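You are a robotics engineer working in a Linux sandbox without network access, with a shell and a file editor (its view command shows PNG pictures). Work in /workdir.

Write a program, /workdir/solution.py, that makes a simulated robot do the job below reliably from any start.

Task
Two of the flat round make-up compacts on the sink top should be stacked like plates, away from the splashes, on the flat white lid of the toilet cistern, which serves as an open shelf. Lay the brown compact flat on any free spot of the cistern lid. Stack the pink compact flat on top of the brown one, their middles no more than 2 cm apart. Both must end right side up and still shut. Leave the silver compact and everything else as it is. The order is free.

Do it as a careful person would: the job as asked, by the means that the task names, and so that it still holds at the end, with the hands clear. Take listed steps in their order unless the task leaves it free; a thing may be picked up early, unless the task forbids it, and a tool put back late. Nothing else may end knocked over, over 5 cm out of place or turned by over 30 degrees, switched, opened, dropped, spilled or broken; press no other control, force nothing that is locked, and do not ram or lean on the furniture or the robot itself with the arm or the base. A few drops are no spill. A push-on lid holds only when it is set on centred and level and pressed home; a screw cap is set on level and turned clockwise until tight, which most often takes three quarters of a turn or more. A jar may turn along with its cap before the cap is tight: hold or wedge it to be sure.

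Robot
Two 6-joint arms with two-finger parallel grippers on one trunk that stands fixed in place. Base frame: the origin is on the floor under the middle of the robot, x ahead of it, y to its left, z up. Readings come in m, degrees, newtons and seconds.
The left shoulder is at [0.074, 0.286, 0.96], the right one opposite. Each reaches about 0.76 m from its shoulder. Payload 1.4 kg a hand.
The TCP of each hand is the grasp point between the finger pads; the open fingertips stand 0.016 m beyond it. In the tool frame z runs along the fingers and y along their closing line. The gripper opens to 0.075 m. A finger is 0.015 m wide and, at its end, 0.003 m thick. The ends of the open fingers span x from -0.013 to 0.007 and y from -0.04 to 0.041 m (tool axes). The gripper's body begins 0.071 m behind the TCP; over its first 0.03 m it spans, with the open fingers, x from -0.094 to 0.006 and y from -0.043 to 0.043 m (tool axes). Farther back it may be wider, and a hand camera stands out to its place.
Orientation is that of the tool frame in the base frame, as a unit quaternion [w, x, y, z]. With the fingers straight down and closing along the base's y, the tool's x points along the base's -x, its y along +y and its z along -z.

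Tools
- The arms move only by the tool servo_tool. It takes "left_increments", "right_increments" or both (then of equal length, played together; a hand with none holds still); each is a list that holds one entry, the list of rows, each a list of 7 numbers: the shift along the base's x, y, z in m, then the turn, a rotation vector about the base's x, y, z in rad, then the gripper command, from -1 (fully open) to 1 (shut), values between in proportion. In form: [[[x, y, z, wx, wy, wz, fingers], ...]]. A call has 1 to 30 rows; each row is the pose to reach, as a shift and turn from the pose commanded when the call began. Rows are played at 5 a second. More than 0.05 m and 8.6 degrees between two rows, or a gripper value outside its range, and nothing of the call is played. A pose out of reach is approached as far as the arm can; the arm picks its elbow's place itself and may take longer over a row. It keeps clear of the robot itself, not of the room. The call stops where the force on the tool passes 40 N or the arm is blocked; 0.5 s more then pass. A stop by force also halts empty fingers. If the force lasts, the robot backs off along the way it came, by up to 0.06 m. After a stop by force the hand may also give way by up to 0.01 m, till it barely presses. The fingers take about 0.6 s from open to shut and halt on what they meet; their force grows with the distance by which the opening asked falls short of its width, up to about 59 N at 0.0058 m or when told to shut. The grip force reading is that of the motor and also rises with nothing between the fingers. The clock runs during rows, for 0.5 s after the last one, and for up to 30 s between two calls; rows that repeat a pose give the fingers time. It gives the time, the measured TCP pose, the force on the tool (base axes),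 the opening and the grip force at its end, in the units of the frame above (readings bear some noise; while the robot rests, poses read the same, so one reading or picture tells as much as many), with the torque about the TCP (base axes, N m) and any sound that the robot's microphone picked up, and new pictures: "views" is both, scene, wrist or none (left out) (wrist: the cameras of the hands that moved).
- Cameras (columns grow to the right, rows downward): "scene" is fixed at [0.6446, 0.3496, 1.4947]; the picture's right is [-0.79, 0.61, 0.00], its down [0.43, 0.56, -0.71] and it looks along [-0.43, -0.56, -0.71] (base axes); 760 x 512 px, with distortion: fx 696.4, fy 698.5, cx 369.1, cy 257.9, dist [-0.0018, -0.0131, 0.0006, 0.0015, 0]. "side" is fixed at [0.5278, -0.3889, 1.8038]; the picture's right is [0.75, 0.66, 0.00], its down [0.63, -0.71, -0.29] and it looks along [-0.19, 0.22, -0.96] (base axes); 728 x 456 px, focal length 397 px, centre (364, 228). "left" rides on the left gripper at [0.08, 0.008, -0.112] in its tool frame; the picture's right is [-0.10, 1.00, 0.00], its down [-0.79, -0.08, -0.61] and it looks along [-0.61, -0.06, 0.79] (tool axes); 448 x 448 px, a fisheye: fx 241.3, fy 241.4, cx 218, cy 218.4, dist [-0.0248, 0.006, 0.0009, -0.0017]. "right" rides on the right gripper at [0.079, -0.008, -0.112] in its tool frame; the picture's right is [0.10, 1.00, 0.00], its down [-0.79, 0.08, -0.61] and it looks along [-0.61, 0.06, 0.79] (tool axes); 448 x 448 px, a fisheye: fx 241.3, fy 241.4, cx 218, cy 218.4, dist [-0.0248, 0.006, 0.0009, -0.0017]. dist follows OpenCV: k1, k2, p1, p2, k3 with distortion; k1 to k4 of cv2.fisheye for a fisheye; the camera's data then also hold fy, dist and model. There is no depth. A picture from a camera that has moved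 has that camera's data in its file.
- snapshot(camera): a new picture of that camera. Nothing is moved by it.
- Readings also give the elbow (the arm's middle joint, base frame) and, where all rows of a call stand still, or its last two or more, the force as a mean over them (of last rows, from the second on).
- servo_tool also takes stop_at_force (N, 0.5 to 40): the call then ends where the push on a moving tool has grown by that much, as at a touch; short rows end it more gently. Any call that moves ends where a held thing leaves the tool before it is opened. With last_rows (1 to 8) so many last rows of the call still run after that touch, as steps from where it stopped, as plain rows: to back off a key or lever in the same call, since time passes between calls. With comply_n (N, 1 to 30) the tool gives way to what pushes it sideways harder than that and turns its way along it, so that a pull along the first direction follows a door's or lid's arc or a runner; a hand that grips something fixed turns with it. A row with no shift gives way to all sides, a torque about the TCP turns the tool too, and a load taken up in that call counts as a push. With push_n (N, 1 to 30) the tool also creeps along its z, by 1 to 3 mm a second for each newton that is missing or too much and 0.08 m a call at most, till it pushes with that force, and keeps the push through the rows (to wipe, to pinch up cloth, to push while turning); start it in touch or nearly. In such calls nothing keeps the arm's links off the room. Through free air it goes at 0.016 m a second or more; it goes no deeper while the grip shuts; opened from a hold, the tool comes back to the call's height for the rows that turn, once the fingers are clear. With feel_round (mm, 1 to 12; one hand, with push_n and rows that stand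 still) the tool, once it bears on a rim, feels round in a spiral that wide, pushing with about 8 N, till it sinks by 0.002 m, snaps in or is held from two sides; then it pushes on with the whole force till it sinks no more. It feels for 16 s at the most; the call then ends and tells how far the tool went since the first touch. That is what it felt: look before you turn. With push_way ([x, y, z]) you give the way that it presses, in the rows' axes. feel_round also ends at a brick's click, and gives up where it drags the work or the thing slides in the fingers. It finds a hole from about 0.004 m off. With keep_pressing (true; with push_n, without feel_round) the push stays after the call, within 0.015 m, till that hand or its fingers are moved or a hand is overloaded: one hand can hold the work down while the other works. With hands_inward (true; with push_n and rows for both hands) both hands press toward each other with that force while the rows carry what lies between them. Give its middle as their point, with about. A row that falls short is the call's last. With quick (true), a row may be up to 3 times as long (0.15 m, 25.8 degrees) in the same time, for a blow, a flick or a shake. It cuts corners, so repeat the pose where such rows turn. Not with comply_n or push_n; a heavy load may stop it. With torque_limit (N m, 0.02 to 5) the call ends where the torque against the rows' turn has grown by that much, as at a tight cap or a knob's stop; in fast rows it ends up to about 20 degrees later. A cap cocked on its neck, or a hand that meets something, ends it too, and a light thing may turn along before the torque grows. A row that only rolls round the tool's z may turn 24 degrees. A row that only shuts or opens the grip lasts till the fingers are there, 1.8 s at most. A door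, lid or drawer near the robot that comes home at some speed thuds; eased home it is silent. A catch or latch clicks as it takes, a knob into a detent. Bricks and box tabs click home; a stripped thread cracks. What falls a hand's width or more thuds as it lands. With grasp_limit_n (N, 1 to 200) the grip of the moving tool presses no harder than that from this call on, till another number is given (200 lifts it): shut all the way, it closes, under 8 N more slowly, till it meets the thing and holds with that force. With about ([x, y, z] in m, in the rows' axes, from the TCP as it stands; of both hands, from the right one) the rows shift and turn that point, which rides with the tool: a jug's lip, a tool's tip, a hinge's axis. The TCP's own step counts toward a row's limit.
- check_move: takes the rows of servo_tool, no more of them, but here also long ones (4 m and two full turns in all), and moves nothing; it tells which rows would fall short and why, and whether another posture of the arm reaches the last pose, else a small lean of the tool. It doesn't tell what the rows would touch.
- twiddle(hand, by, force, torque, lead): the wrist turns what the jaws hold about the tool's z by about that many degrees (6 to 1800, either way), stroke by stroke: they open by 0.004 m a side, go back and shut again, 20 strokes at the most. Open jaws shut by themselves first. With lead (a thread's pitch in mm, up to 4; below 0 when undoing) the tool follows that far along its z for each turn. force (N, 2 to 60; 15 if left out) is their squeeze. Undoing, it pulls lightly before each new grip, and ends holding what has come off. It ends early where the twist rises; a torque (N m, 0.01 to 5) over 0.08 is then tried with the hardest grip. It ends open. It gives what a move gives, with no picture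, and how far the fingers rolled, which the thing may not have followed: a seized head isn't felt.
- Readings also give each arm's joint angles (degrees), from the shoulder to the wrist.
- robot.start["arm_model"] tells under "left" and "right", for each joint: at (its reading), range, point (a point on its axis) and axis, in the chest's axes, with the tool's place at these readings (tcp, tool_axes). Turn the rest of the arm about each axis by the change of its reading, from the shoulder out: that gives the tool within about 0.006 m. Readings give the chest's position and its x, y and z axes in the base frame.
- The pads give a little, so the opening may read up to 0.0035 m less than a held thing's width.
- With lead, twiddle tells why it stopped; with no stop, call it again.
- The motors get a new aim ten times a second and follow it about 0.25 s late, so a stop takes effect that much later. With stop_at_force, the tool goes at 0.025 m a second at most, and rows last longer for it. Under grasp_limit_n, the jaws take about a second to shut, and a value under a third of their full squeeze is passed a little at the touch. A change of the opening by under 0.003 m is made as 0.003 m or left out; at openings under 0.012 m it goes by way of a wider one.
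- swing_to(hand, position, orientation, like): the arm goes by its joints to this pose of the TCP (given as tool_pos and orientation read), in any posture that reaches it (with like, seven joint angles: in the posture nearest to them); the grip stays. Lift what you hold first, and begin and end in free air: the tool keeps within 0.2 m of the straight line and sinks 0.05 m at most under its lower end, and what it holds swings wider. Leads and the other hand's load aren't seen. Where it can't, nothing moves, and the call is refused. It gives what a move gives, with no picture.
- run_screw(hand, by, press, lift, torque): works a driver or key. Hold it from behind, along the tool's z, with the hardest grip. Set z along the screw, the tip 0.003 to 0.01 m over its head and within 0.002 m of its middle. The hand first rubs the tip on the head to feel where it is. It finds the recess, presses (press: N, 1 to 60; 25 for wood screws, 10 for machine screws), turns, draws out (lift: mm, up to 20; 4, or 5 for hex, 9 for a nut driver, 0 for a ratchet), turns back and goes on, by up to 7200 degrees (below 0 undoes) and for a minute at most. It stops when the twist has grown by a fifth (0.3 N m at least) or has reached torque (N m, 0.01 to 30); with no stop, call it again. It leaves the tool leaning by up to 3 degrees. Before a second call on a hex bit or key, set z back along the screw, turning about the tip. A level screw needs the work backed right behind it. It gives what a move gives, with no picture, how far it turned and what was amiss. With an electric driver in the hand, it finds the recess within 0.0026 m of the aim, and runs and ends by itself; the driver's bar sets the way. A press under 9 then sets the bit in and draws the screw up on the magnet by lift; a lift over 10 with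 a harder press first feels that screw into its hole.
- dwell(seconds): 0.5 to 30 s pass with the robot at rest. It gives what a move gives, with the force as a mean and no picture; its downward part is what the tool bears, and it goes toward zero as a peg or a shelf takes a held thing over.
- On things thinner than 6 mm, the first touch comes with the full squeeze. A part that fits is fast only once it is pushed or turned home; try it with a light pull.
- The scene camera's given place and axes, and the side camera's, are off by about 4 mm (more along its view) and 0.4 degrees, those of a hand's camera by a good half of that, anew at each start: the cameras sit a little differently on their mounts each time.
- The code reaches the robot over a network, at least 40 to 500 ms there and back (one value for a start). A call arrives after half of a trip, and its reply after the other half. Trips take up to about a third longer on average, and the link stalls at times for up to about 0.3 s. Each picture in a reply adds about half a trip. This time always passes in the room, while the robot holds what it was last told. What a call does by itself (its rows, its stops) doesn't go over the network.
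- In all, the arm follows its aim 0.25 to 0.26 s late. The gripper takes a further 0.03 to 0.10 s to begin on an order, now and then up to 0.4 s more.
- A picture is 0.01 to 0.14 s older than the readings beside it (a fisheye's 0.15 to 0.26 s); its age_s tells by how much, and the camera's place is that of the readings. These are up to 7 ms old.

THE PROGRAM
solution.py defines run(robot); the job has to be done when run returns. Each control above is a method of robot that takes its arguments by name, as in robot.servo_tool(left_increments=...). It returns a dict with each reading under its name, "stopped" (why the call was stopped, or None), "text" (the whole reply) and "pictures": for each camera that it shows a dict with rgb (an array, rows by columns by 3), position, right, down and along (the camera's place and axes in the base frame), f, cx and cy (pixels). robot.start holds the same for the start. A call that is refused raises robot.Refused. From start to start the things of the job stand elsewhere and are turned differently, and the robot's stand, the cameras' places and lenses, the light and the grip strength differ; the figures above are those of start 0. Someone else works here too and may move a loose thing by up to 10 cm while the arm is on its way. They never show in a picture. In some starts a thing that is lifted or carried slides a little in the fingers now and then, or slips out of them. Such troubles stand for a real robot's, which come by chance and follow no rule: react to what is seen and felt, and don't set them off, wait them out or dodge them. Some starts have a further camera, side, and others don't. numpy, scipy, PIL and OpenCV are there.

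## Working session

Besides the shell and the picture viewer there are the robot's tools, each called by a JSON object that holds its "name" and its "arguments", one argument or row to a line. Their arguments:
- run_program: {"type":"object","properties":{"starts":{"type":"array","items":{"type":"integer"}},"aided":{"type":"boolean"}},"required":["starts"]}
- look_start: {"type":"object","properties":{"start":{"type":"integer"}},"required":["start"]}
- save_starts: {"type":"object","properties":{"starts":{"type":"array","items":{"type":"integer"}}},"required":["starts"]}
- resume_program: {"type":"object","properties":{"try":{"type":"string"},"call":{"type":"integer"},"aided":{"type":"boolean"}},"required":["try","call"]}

Start 0 reads:
t: 0.0
left_tool_pos: [0.2693, 0.0486, 1.0122]
left_orientation: [0.004, 0.002, 1.0, -0.002]
left_contact_force: [-0.2, -0.8, 0.3]
left_moment: [0.02, 0.01, -0.04]
left_width: 0.075
left_finger_force: 0.1
left_joint angles: [44.9, 19.1, 0.0, 74.8, 85.6, 90.2, 44.7]
left_elbow: [0.1351, 0.2251, 1.2088]
right_tool_pos: [0.3167, -0.2352, 1.0116]
right_orientation: [0.002, -0.001, 1.0, 0.004]
right_contact_force: [0.7, -1.4, 0.2]
right_moment: [0.02, 0.02, -0.04]
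right_width: 0.075
right_finger_force: 0.1
right_joint angles: [12.0, 7.8, 0.0, 89.0, 82.9, 89.6, 11.9]
right_elbow: [0.1149, -0.288, 1.2221]
chest position: [-0.0001, -0.0001, 0.9602]
chest axes: [[1.0, -0.0002, 0.0], [0.0002, 1.0, 0.0], [0.0, 0.0, 1.0]]
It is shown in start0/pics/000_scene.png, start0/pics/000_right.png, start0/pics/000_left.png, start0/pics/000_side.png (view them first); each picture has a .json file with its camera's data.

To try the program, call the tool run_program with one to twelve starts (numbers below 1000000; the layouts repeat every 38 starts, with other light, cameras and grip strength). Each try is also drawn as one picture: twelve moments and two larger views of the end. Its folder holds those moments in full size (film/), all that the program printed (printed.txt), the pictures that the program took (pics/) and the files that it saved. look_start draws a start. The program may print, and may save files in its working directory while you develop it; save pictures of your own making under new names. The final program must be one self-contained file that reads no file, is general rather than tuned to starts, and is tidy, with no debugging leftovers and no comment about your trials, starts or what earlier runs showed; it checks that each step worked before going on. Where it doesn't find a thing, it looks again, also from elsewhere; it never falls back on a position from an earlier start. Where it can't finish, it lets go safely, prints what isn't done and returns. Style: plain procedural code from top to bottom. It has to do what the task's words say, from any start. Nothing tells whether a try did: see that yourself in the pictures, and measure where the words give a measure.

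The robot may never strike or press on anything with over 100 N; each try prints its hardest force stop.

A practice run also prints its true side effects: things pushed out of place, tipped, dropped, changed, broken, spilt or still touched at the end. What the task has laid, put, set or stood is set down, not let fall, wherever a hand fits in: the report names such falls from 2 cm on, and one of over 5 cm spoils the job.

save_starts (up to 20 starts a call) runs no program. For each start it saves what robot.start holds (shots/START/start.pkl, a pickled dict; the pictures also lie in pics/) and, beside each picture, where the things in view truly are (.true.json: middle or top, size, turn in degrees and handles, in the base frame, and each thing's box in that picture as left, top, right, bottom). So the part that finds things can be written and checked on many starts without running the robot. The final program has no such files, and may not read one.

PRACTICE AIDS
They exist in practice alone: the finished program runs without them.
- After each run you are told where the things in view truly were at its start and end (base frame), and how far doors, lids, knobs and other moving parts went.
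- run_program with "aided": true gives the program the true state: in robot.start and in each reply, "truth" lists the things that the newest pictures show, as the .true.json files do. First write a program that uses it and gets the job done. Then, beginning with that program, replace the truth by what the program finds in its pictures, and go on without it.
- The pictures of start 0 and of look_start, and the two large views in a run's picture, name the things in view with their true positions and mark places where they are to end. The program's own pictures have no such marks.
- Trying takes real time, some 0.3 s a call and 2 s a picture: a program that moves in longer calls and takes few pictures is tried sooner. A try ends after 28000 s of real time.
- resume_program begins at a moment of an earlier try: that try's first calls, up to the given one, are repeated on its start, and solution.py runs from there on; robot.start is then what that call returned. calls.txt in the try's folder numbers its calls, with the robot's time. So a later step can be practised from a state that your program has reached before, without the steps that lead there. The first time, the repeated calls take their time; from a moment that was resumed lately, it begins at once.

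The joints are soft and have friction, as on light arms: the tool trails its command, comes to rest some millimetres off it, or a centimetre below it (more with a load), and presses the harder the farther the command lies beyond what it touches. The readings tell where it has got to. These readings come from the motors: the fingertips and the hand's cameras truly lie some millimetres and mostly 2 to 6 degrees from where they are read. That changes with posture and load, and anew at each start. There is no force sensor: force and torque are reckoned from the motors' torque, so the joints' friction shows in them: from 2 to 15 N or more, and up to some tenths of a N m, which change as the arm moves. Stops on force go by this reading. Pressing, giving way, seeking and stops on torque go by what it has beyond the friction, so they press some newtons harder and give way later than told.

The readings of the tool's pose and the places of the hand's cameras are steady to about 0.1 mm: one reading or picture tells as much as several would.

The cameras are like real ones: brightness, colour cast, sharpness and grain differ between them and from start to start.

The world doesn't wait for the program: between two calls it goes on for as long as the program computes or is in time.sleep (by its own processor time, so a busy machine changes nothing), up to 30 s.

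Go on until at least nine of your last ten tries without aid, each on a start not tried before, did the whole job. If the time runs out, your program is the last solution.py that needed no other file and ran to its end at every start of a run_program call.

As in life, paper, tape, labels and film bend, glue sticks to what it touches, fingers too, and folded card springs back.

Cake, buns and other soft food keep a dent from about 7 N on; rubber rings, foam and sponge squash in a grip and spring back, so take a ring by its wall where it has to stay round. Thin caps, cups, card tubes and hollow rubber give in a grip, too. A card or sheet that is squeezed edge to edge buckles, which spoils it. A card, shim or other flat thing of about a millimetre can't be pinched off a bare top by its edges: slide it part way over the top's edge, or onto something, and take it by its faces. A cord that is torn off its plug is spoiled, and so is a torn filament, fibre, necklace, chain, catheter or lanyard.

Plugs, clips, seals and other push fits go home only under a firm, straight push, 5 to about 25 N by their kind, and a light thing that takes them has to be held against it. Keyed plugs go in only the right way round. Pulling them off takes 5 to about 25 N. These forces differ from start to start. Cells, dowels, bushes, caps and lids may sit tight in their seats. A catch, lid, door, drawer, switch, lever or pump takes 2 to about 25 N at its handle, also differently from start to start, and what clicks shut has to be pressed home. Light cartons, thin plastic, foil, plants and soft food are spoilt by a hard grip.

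```bash
cd /workdir; ls -laR . | head -50; cat start0/pics/*.json; nproc; free -g; python3 -c "import cv2, scipy, numpy; print(cv2.__version__, scipy.__version__, numpy.__version__)"; pip list 2>/dev/null
```

```text
.:
total 16
drwxr-xr-x  4 agent agent 4096 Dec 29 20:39 .
drwxr-xr-x 22 root  root  4096 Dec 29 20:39 ..
drwxr-xr-x  2 agent agent 4096 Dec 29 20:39 pics
drwxr-xr-x  3 agent agent 4096 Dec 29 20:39 start0

./pics:
total 8
drwxr-xr-x 2 agent agent 4096 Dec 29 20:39 .
drwxr-xr-x 4 agent agent 4096 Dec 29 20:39 ..

./start0:
total 12
drwxr-xr-x 3 agent agent 4096 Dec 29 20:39 .
drwxr-xr-x 4 agent agent 4096 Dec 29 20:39 ..
drwxr-xr-x 2 agent agent 4096 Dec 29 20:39 pics

./start0/pics:
total 1728
drwxr-xr-x 2 agent agent   4096 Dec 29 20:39 .
drwxr-xr-x 3 agent agent   4096 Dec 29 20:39 ..
-rw-r--r-- 1 agent agent    276 Jan  1  1970 000_left.json
-rw-r--r-- 1 agent agent 317999 Jan  1  1970 000_left.png
-rw-r--r-- 1 agent agent    274 Jan  1  1970 000_right.json
-rw-r--r-- 1 agent agent 262519 Jan  1  1970 000_right.png
-rw-r--r-- 1 agent agent    277 Jan  1  1970 000_scene.json
-rw-r--r-- 1 agent agent 597838 Jan  1  1970 000_scene.png
-rw-r--r-- 1 agent agent    197 Jan  1  1970 000_side.json
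-rw-r--r-- 1 agent agent 557760 Jan  1  1970 000_side.png
{"position": [0.1893, 0.0568, 1.1224], "right": [0.1007, 0.9949, -0.0025], "down": [0.7809, -0.0775, 0.6197], "along": [0.6165, -0.0644, -0.7848], "f": 241.3, "cx": 218.0, "cy": 218.4, "fy": 241.4, "dist": [-0.0248, 0.006, 0.0009, -0.0017], "model": "fisheye", "age_s": 0.188}{"position": [0.2366, -0.2435, 1.1226], "right": [-0.0999, 0.995, 0.0072], "down": [0.7845, 0.0743, 0.6158], "along": [0.6121, 0.0672, -0.7879], "f": 241.3, "cx": 218.0, "cy": 218.4, "fy": 241.4, "dist": [-0.0248, 0.006, 0.0009, -0.0017], "model": "fisheye", "age_s": 0.192}{"position": [0.6446, 0.3496, 1.4947], "right": [-0.7942, 0.6076, 0.0], "down": [0.4304, 0.5626, -0.7059], "along": [-0.4289, -0.5607, -0.7083], "f": 696.4, "cx": 369.1, "cy": 257.9, "fy": 698.5, "dist": [-0.0018, -0.0131, 0.0006, 0.0015, 0], "model": "radial", "age_s": 0.119}{"position": [0.5278, -0.3889, 1.8038], "right": [0.7476, 0.6642, 0.0], "down": [0.6349, -0.7147, -0.2934], "along": [-0.1949, 0.2193, -0.956], "f": 397.2, "cx": 364.0, "cy": 228.0, "age_s": 0.112}2
               total        used        free      shared  buff/cache   available
Mem:               3           0           3           0           0           3
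Swap:              0           0           0
4.12.0 1.16.1 2.3.5
```

View /workdir/start0/pics/000_scene.png

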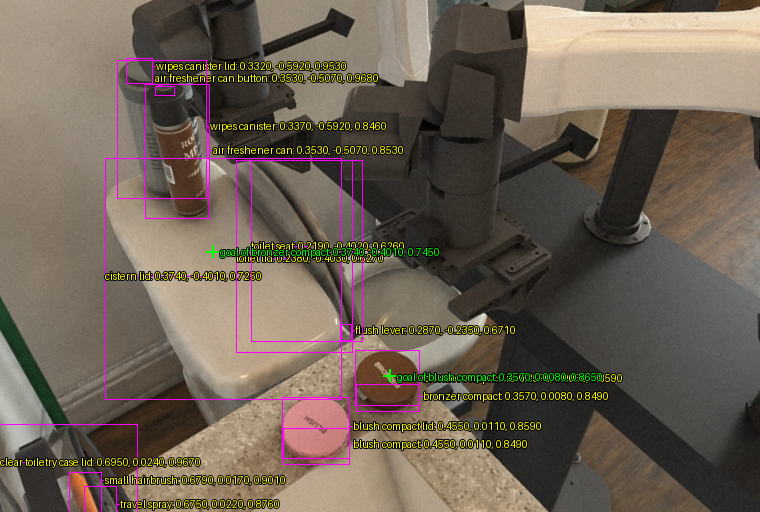

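View /workdir/start0/pics/000_side.png

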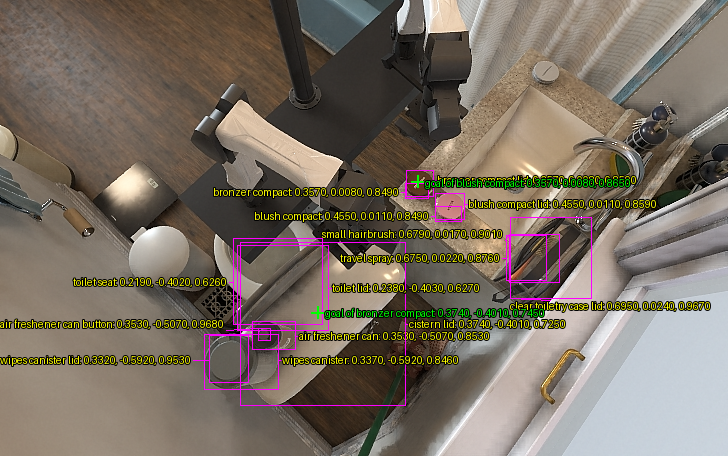

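View /workdir/start0/pics/000_left.png

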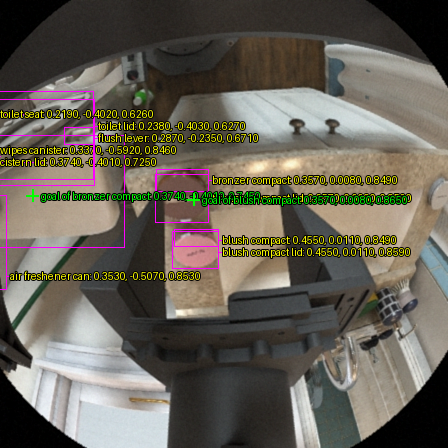

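View /workdir/start0/pics/000_right.png

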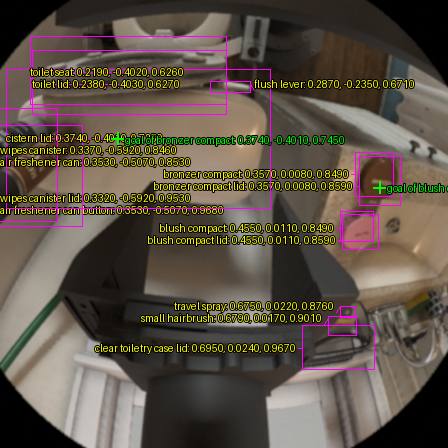

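{"name": "save_starts", "arguments": {
  "starts": [0,1,2,3,4,5,6,7,8,9,10,11,12,13,14,15,16,17,18,19]
}}

```text
shots/0: start.pkl, pics/000_scene.true.json, pics/000_right.true.json, pics/000_left.true.json, pics/000_side.true.json
shots/1: start.pkl, pics/000_scene.true.json, pics/000_right.true.json, pics/000_left.true.json, pics/000_side.true.json
shots/2: start.pkl, pics/000_scene.true.json, pics/000_right.true.json, pics/000_left.true.json, pics/000_side.true.json
shots/3: start.pkl, pics/000_scene.true.json, pics/000_right.true.json, pics/000_left.true.json, pics/000_side.true.json
shots/4: start.pkl, pics/000_scene.true.json, pics/000_right.true.json, pics/000_left.true.json, pics/000_side.true.json
shots/5: start.pkl, pics/000_scene.true.json, pics/000_right.true.json, pics/000_left.true.json, pics/000_side.true.json
shots/6: start.pkl, pics/000_scene.true.json, pics/000_right.true.json, pics/000_left.true.json, pics/000_side.true.json
shots/7: start.pkl, pics/000_scene.true.json, pics/000_right.true.json, pics/000_left.true.json, pics/000_side.true.json
shots/8: start.pkl, pics/000_scene.true.json, pics/000_right.true.json, pics/000_left.true.json, pics/000_side.true.json
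shots/9: start.pkl, pics/000_scene.true.json, pics/000_right.true.json, pics/000_left.true.json, pics/000_side.true.json
shots/10: start.pkl, pics/000_scene.true.json, pics/000_right.true.json, pics/000_left.true.json, pics/000_side.true.json
shots/11: start.pkl, pics/000_scene.true.json, pics/000_right.true.json, pics/000_left.true.json, pics/000_side.true.json
shots/12: start.pkl, pics/000_scene.true.json, pics/000_right.true.json, pics/000_left.true.json, pics/000_side.true.json
shots/13: start.pkl, pics/000_scene.true.json, pics/000_right.true.json, pics/000_left.true.json, pics/000_side.true.json
shots/14: start.pkl, pics/000_scene.true.json, pics/000_right.true.json, pics/000_left.true.json, pics/000_side.true.json
shots/15: start.pkl, pics/000_scene.true.json, pics/000_right.true.json, pics/000_left.true.json, pics/000_side.true.json
shots/16: start.pkl, pics/000_scene.true.json, pics/000_right.true.json, pics/000_left.true.json, pics/000_side.true.json
shots/17: start.pkl, pics/000_scene.true.json, pics/000_right.true.json, pics/000_left.true.json, pics/000_side.true.json
shots/18: start.pkl, pics/000_scene.true.json, pics/000_right.true.json, pics/000_left.true.json, pics/000_side.true.json
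shots/19: start.pkl, pics/000_scene.true.json, pics/000_right.true.json, pics/000_left.true.json, pics/000_side.true.json
```

```bash
cd /workdir; ls -la shots/0 shots/0/pics; cat shots/0/pics/000_side.true.json; python3 -c "
import pickle,pprint
d=pickle.load(open('shots/0/start.pkl','rb'))
for k,v in d.items():
    if k=='pictures':
        for c,p in v.items(): print(c,{a:(b.shape if a=='rgb' else b) for a,b in p.items()})
    else: print(k,':',v)
"
```

```text
shots/0:
total 3308
drwxr-xr-x  3 agent agent    4096 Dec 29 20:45 .
drwxr-xr-x 22 agent agent    4096 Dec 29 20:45 ..
drwxr-xr-x  2 agent agent    4096 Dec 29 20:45 pics
-rw-r--r--  1 agent agent 3372863 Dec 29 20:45 start.pkl

shots/0/pics:
total 1680
drwxr-xr-x 2 agent agent   4096 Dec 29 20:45 .
drwxr-xr-x 3 agent agent   4096 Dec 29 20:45 ..
-rw-r--r-- 1 agent agent    276 Jan  1  1970 000_left.json
-rw-r--r-- 1 agent agent 310601 Jan  1  1970 000_left.png
-rw-r--r-- 1 agent agent   3136 Jan  1  1970 000_left.true.json
-rw-r--r-- 1 agent agent    274 Jan  1  1970 000_right.json
-rw-r--r-- 1 agent agent 233348 Jan  1  1970 000_right.png
-rw-r--r-- 1 agent agent   3277 Jan  1  1970 000_right.true.json
-rw-r--r-- 1 agent agent    277 Jan  1  1970 000_scene.json
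-rw-r--r-- 1 agent agent 598087 Jan  1  1970 000_scene.png
-rw-r--r-- 1 agent agent   3281 Jan  1  1970 000_scene.true.json
-rw-r--r-- 1 agent agent    197 Jan  1  1970 000_side.json
-rw-r--r-- 1 agent agent 531919 Jan  1  1970 000_side.png
-rw-r--r-- 1 agent agent   3260 Jan  1  1970 000_side.true.json
{"time_s": 0.0, "things": [{"name": "bronzer compact", "centre": [0.357, 0.008, 0.849], "size": [0.07, 0.07, 0.011], "yaw": 89.0, "tilt": 0, "foot_top_z": [0.844, 0.855], "box": [405, 183, 428, 198]}, {"name": "cistern lid", "top": [0.374, -0.401, 0.745], "size": [0.44, 0.17], "yaw": -94.0}, {"name": "blush compact", "centre": [0.455, 0.011, 0.849], "size": [0.07, 0.07, 0.011], "yaw": -76.0, "tilt": 0, "foot_top_z": [0.844, 0.855], "box": [435, 206, 461, 221]}, {"name": "bronzer compact lid", "centre": [0.357, 0.008, 0.859], "handles": [[0.394, 0.008, 0.859]], "moves": "turns", "axis": [-0.01, -1.0, 0.0], "pivot": [0.322, 0.008, 0.856], "now": -0.0, "shut_open": [0.0, 115.0], "box": [406, 170, 433, 196]}, {"name": "blush compact lid", "centre": [0.455, 0.011, 0.859], "handles": [[0.419, 0.002, 0.859]], "moves": "turns", "axis": [-0.25, 0.97, 0.0], "pivot": [0.489, 0.02, 0.856], "now": -0.0, "shut_open": [0.0, 115.0], "box": [435, 193, 464, 219]}, {"name": "air freshener can button", "centre": [0.353, -0.507, 0.968], "handles": [[0.353, -0.507, 0.973]], "moves": "slides", "axis": [0.0, 0.0, -1.0], "now": -0.0, "shut_open": [0.0, 0.004], "box": [258, 328, 270, 340]}, {"name": "air freshener can", "centre": [0.353, -0.507, 0.853], "size": [0.054, 0.054, 0.218], "yaw": -135.0, "tilt": 0, "foot_top_z": [0.744, 0.963], "box": [252, 321, 295, 349]}, {"name": "cistern lid", "centre": [0.374, -0.401, 0.725], "size": [0.494, 0.216, 0.04], "yaw": -94.0, "tilt": 0, "foot_top_z": [0.705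, 0.745], "box": [240, 242, 405, 405]}, {"name": "flush lever", "centre": [0.287, -0.235, 0.671], "handles": [[0.276, -0.195, 0.676]], "moves": "turns", "axis": [-1.0, 0.07, 0.0], "pivot": [0.288, -0.234, 0.672], "now": -0.0, "shut_open": [0.0, 28.0]}, {"name": "wipes canister lid", "centre": [0.332, -0.592, 0.953], "handles": [[0.292, -0.569, 0.952]], "moves": "turns", "axis": [0.5, 0.87, 0.02], "pivot": [0.368, -0.613, 0.952], "now": -0.0, "shut_open": [0.0, 120.0], "box": [209, 335, 248, 382]}, {"name": "wipes canister", "centre": [0.337, -0.592, 0.846], "size": [0.108, 0.108, 0.205], "yaw": -120.0, "tilt": 2, "foot_top_z": [0.741, 0.952], "box": [204, 334, 278, 389]}, {"name": "small hairbrush", "centre": [0.679, 0.017, 0.901], "size": [0.16, 0.023, 0.029], "yaw": -97.0, "tilt": 34, "foot_top_z": [0.873, 0.928], "box": [509, 234, 559, 282]}, {"name": "travel spray", "centre": [0.675, 0.022, 0.876], "size": [0.142, 0.026, 0.026], "yaw": -94.0, "tilt": 15, "foot_top_z": [0.86, 0.892], "box": [506, 235, 546, 280]}, {"name": "clear toiletry case lid", "centre": [0.695, 0.024, 0.967], "handles": [[0.649, 0.025, 0.949]], "moves": "turns", "axis": [0.07, 1.0, 0.0], "pivot": [0.731, 0.019, 0.957], "now": -0.0, "shut_open": [0.0, 95.0], "box": [510, 217, 591, 298]}, {"name": "toilet lid", "centre": [0.238, -0.403, 0.627], "handles": [[0.263, -0.405, 0.82]], "moves": "turns", "axis": [0.07, 1.0, 0.0], "pivot": [0.207, -0.387, 0.432], "now": 97.5, "shut_open": [0.0, 98.0], "box": [237, 245, 328, 330]}, {"name": "toilet seat", "centre": [0.219, -0.402, 0.626], "handles": [[0.241, -0.403, 0.819]], "moves": "turns", "axis": [0.07, 1.0, 0.0], "pivot": [0.207, -0.387, 0.432], "now": 97.0, "shut_open": [0.0, 97.0], "box": [233, 238, 322, 324]}]}stopped : None
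text : t: 0.0
left_tool_pos: [0.2693, 0.0486, 1.0122]
left_orientation: [0.004, 0.002, 1.0, -0.002]
left_contact_force: [-0.2, -0.8, 0.3]
left_moment: [0.02, 0.01, -0.04]
left_width: 0.075
left_finger_force: 0.1
left_joint angles: [44.9, 19.1, 0.0, 74.8, 85.6, 90.2, 44.7]
left_elbow: [0.1351, 0.2251, 1.2088]
right_tool_pos: [0.3167, -0.2352, 1.0116]
right_orientation: [0.002, -0.001, 1.0, 0.004]
right_contact_force: [0.7, -1.4, 0.2]
right_moment: [0.02, 0.02, -0.04]
right_width: 0.075
right_finger_force: 0.1
right_joint angles: [12.0, 7.8, 0.0, 89.0, 82.9, 89.6, 11.9]
right_elbow: [0.1149, -0.288, 1.2221]
chest position: [-0.0001, -0.0001, 0.9602]
chest axes: [[1.0, -0.0002, 0.0], [0.0002, 1.0, 0.0], [0.0, 0.0, 1.0]]
t : 0.0
left_tool_pos : [0.2693, 0.0486, 1.0122]
left_orientation : [0.004, 0.002, 1.0, -0.002]
left_contact_force : [-0.2, -0.8, 0.3]
left_moment : [0.02, 0.01, -0.04]
left_width : 0.075
left_finger_force : 0.1
left_joint angles : [44.9, 19.1, 0.0, 74.8, 85.6, 90.2, 44.7]
left_elbow : [0.1351, 0.2251, 1.2088]
right_tool_pos : [0.3167, -0.2352, 1.0116]
right_orientation : [0.002, -0.001, 1.0, 0.004]
right_contact_force : [0.7, -1.4, 0.2]
right_moment : [0.02, 0.02, -0.04]
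right_width : 0.075
right_finger_force : 0.1
right_joint angles : [12.0, 7.8, 0.0, 89.0, 82.9, 89.6, 11.9]
right_elbow : [0.1149, -0.288, 1.2221]
chest position : [-0.0001, -0.0001, 0.9602]
chest axes : [[1.0, -0.0002, 0.0], [0.0002, 1.0, 0.0], [0.0, 0.0, 1.0]]
scene {'position': array([0.6446, 0.3496, 1.4947]), 'right': array([-0.7942,  0.6076,  0.    ]), 'down': array([ 0.4304,  0.5626, -0.7059]), 'along': array([-0.4289, -0.5607, -0.7083]), 'f': 696.4, 'cx': 369.1, 'cy': 257.9, 'fy': 698.5, 'dist': array([-0.0018, -0.0131,  0.0006,  0.0015,  0.    ]), 'model': 'radial', 'age_s': 0.119, 'rgb': (512, 760, 3)}
right {'position': array([ 0.2366, -0.2435,  1.1226]), 'right': array([-0.0999,  0.995 ,  0.0072]), 'down': array([0.7845, 0.0743, 0.6158]), 'along': array([ 0.6121,  0.0672, -0.7879]), 'f': 241.3, 'cx': 218.0, 'cy': 218.4, 'fy': 241.4, 'dist': array([-0.0248,  0.006 ,  0.0009, -0.0017]), 'model': 'fisheye', 'age_s': 0.192, 'rgb': (448, 448, 3)}
left {'position': array([0.1893, 0.0568, 1.1224]), 'right': array([ 0.1007,  0.9949, -0.0025]), 'down': array([ 0.7809, -0.0775,  0.6197]), 'along': array([ 0.6165, -0.0644, -0.7848]), 'f': 241.3, 'cx': 218.0, 'cy': 218.4, 'fy': 241.4, 'dist': array([-0.0248,  0.006 ,  0.0009, -0.0017]), 'model': 'fisheye', 'age_s': 0.188, 'rgb': (448, 448, 3)}
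side {'position': array([ 0.5278, -0.3889,  1.8038]), 'right': array([0.7476, 0.6642, 0.    ]), 'down': array([ 0.6349, -0.7147, -0.2934]), 'along': array([-0.1949,  0.2193, -0.956 ]), 'f': 397.2, 'cx': 364.0, 'cy': 228.0, 'age_s': 0.112, 'rgb': (456, 728, 3)}
arm_model : {'left': {'at': [44.87, 19.1, 0.0, 74.77, 85.64, 90.2, 44.68], 'range': [[-148.0, 173.0], [-88.0, 118.0], [0.0, 0.0], [2.0, 175.0], [-88.0, 88.0], [2.0, 178.0], [-118.0, 118.0]], 'point': [[0.06, 0.3, -0.0409], [0.0742, 0.2859, 0.0], [0.0742, 0.2859, 0.0], [0.1354, 0.2249, 0.2495], [0.3115, 0.0496, 0.2928], [0.3399, 0.0213, 0.2191], [0.3122, 0.049, 0.1835]], 'axis': [[0.0, 0.0, -1.0], [0.7056, 0.7087, 0.0], [0.0, 0.0, 0.0], [0.7056, 0.7087, 0.0], [0.7056, 0.7087, 0.0], [0.7086, -0.7055, 0.0085], [-0.0085, 0.0035, 1.0]], 'slides': [False, False, False, False, False, False, False], 'tcp': [0.2693, 0.0487, 0.0521], 'tool_axes': [[-1.0, 0.0034, -0.0085], [0.0035, 1.0, -0.0035], [0.0085, -0.0035, -1.0]]}, 'right': {'at': [12.0, 7.84, 0.0, 88.99, 82.91, 89.6, 11.87], 'range': [[-148.0, 173.0], [-88.0, 118.0], [0.0, 0.0], [2.0, 175.0], [-88.0, 88.0], [2.0, 178.0], [-118.0, 118.0]], 'point': [[0.06, -0.3, -0.0409], [0.0796, -0.2958, 0.0], [0.0796, -0.2958, 0.0], [0.1148, -0.2883, 0.2615], [0.3597, -0.2363, 0.292], [0.3987, -0.228, 0.2181], [0.3601, -0.2359, 0.1827]], 'axis': [[0.0, 0.0, 1.0], [-0.208, 0.9781, 0.0], [0.0, 0.0, 0.0], [-0.208, 0.9781, 0.0], [-0.208, 0.9781, 0.0], [-0.9781, -0.208, -0.0044], [0.0029, 0.0077, -1.0]], 'slides': [False, False, False, False, False, False, False], 'tcp': [0.3165, -0.235, 0.0515], 'tool_axes': [[-1.0, -0.0024, -0.0029], [-0.0024, 1.0, 0.0077], [0.0029, 0.0077, -1.0]]}}
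```

{"name": "save_starts", "arguments": {
  "starts": [20,21,22,23,24,25,26,27,28,29,30,31,32,33,34,35,36,37]
}}

```text
shots/20: start.pkl, pics/000_scene.true.json, pics/000_right.true.json, pics/000_left.true.json, pics/000_side.true.json
shots/21: start.pkl, pics/000_scene.true.json, pics/000_right.true.json, pics/000_left.true.json, pics/000_side.true.json
shots/22: start.pkl, pics/000_scene.true.json, pics/000_right.true.json, pics/000_left.true.json, pics/000_side.true.json
shots/23: start.pkl, pics/000_scene.true.json, pics/000_right.true.json, pics/000_left.true.json, pics/000_side.true.json
shots/24: start.pkl, pics/000_scene.true.json, pics/000_right.true.json, pics/000_left.true.json, pics/000_side.true.json
shots/25: start.pkl, pics/000_scene.true.json, pics/000_right.true.json, pics/000_left.true.json, pics/000_side.true.json
shots/26: start.pkl, pics/000_scene.true.json, pics/000_right.true.json, pics/000_left.true.json, pics/000_side.true.json
shots/27: start.pkl, pics/000_scene.true.json, pics/000_right.true.json, pics/000_left.true.json, pics/000_side.true.json
shots/28: start.pkl, pics/000_scene.true.json, pics/000_right.true.json, pics/000_left.true.json, pics/000_side.true.json
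shots/29: start.pkl, pics/000_scene.true.json, pics/000_right.true.json, pics/000_left.true.json, pics/000_side.true.json
shots/30: start.pkl, pics/000_scene.true.json, pics/000_right.true.json, pics/000_left.true.json, pics/000_side.true.json
shots/31: start.pkl, pics/000_scene.true.json, pics/000_right.true.json, pics/000_left.true.json, pics/000_side.true.json
shots/32: start.pkl, pics/000_scene.true.json, pics/000_right.true.json, pics/000_left.true.json, pics/000_side.true.json
shots/33: start.pkl, pics/000_scene.true.json, pics/000_right.true.json, pics/000_left.true.json, pics/000_side.true.json
shots/34: start.pkl, pics/000_scene.true.json, pics/000_right.true.json, pics/000_left.true.json, pics/000_side.true.json
shots/35: start.pkl, pics/000_scene.true.json, pics/000_right.true.json, pics/000_left.true.json, pics/000_side.true.json
shots/36: start.pkl, pics/000_scene.true.json, pics/000_right.true.json, pics/000_left.true.json, pics/000_side.true.json
shots/37: start.pkl, pics/000_scene.true.json, pics/000_right.true.json, pics/000_left.true.json, pics/000_side.true.json
```

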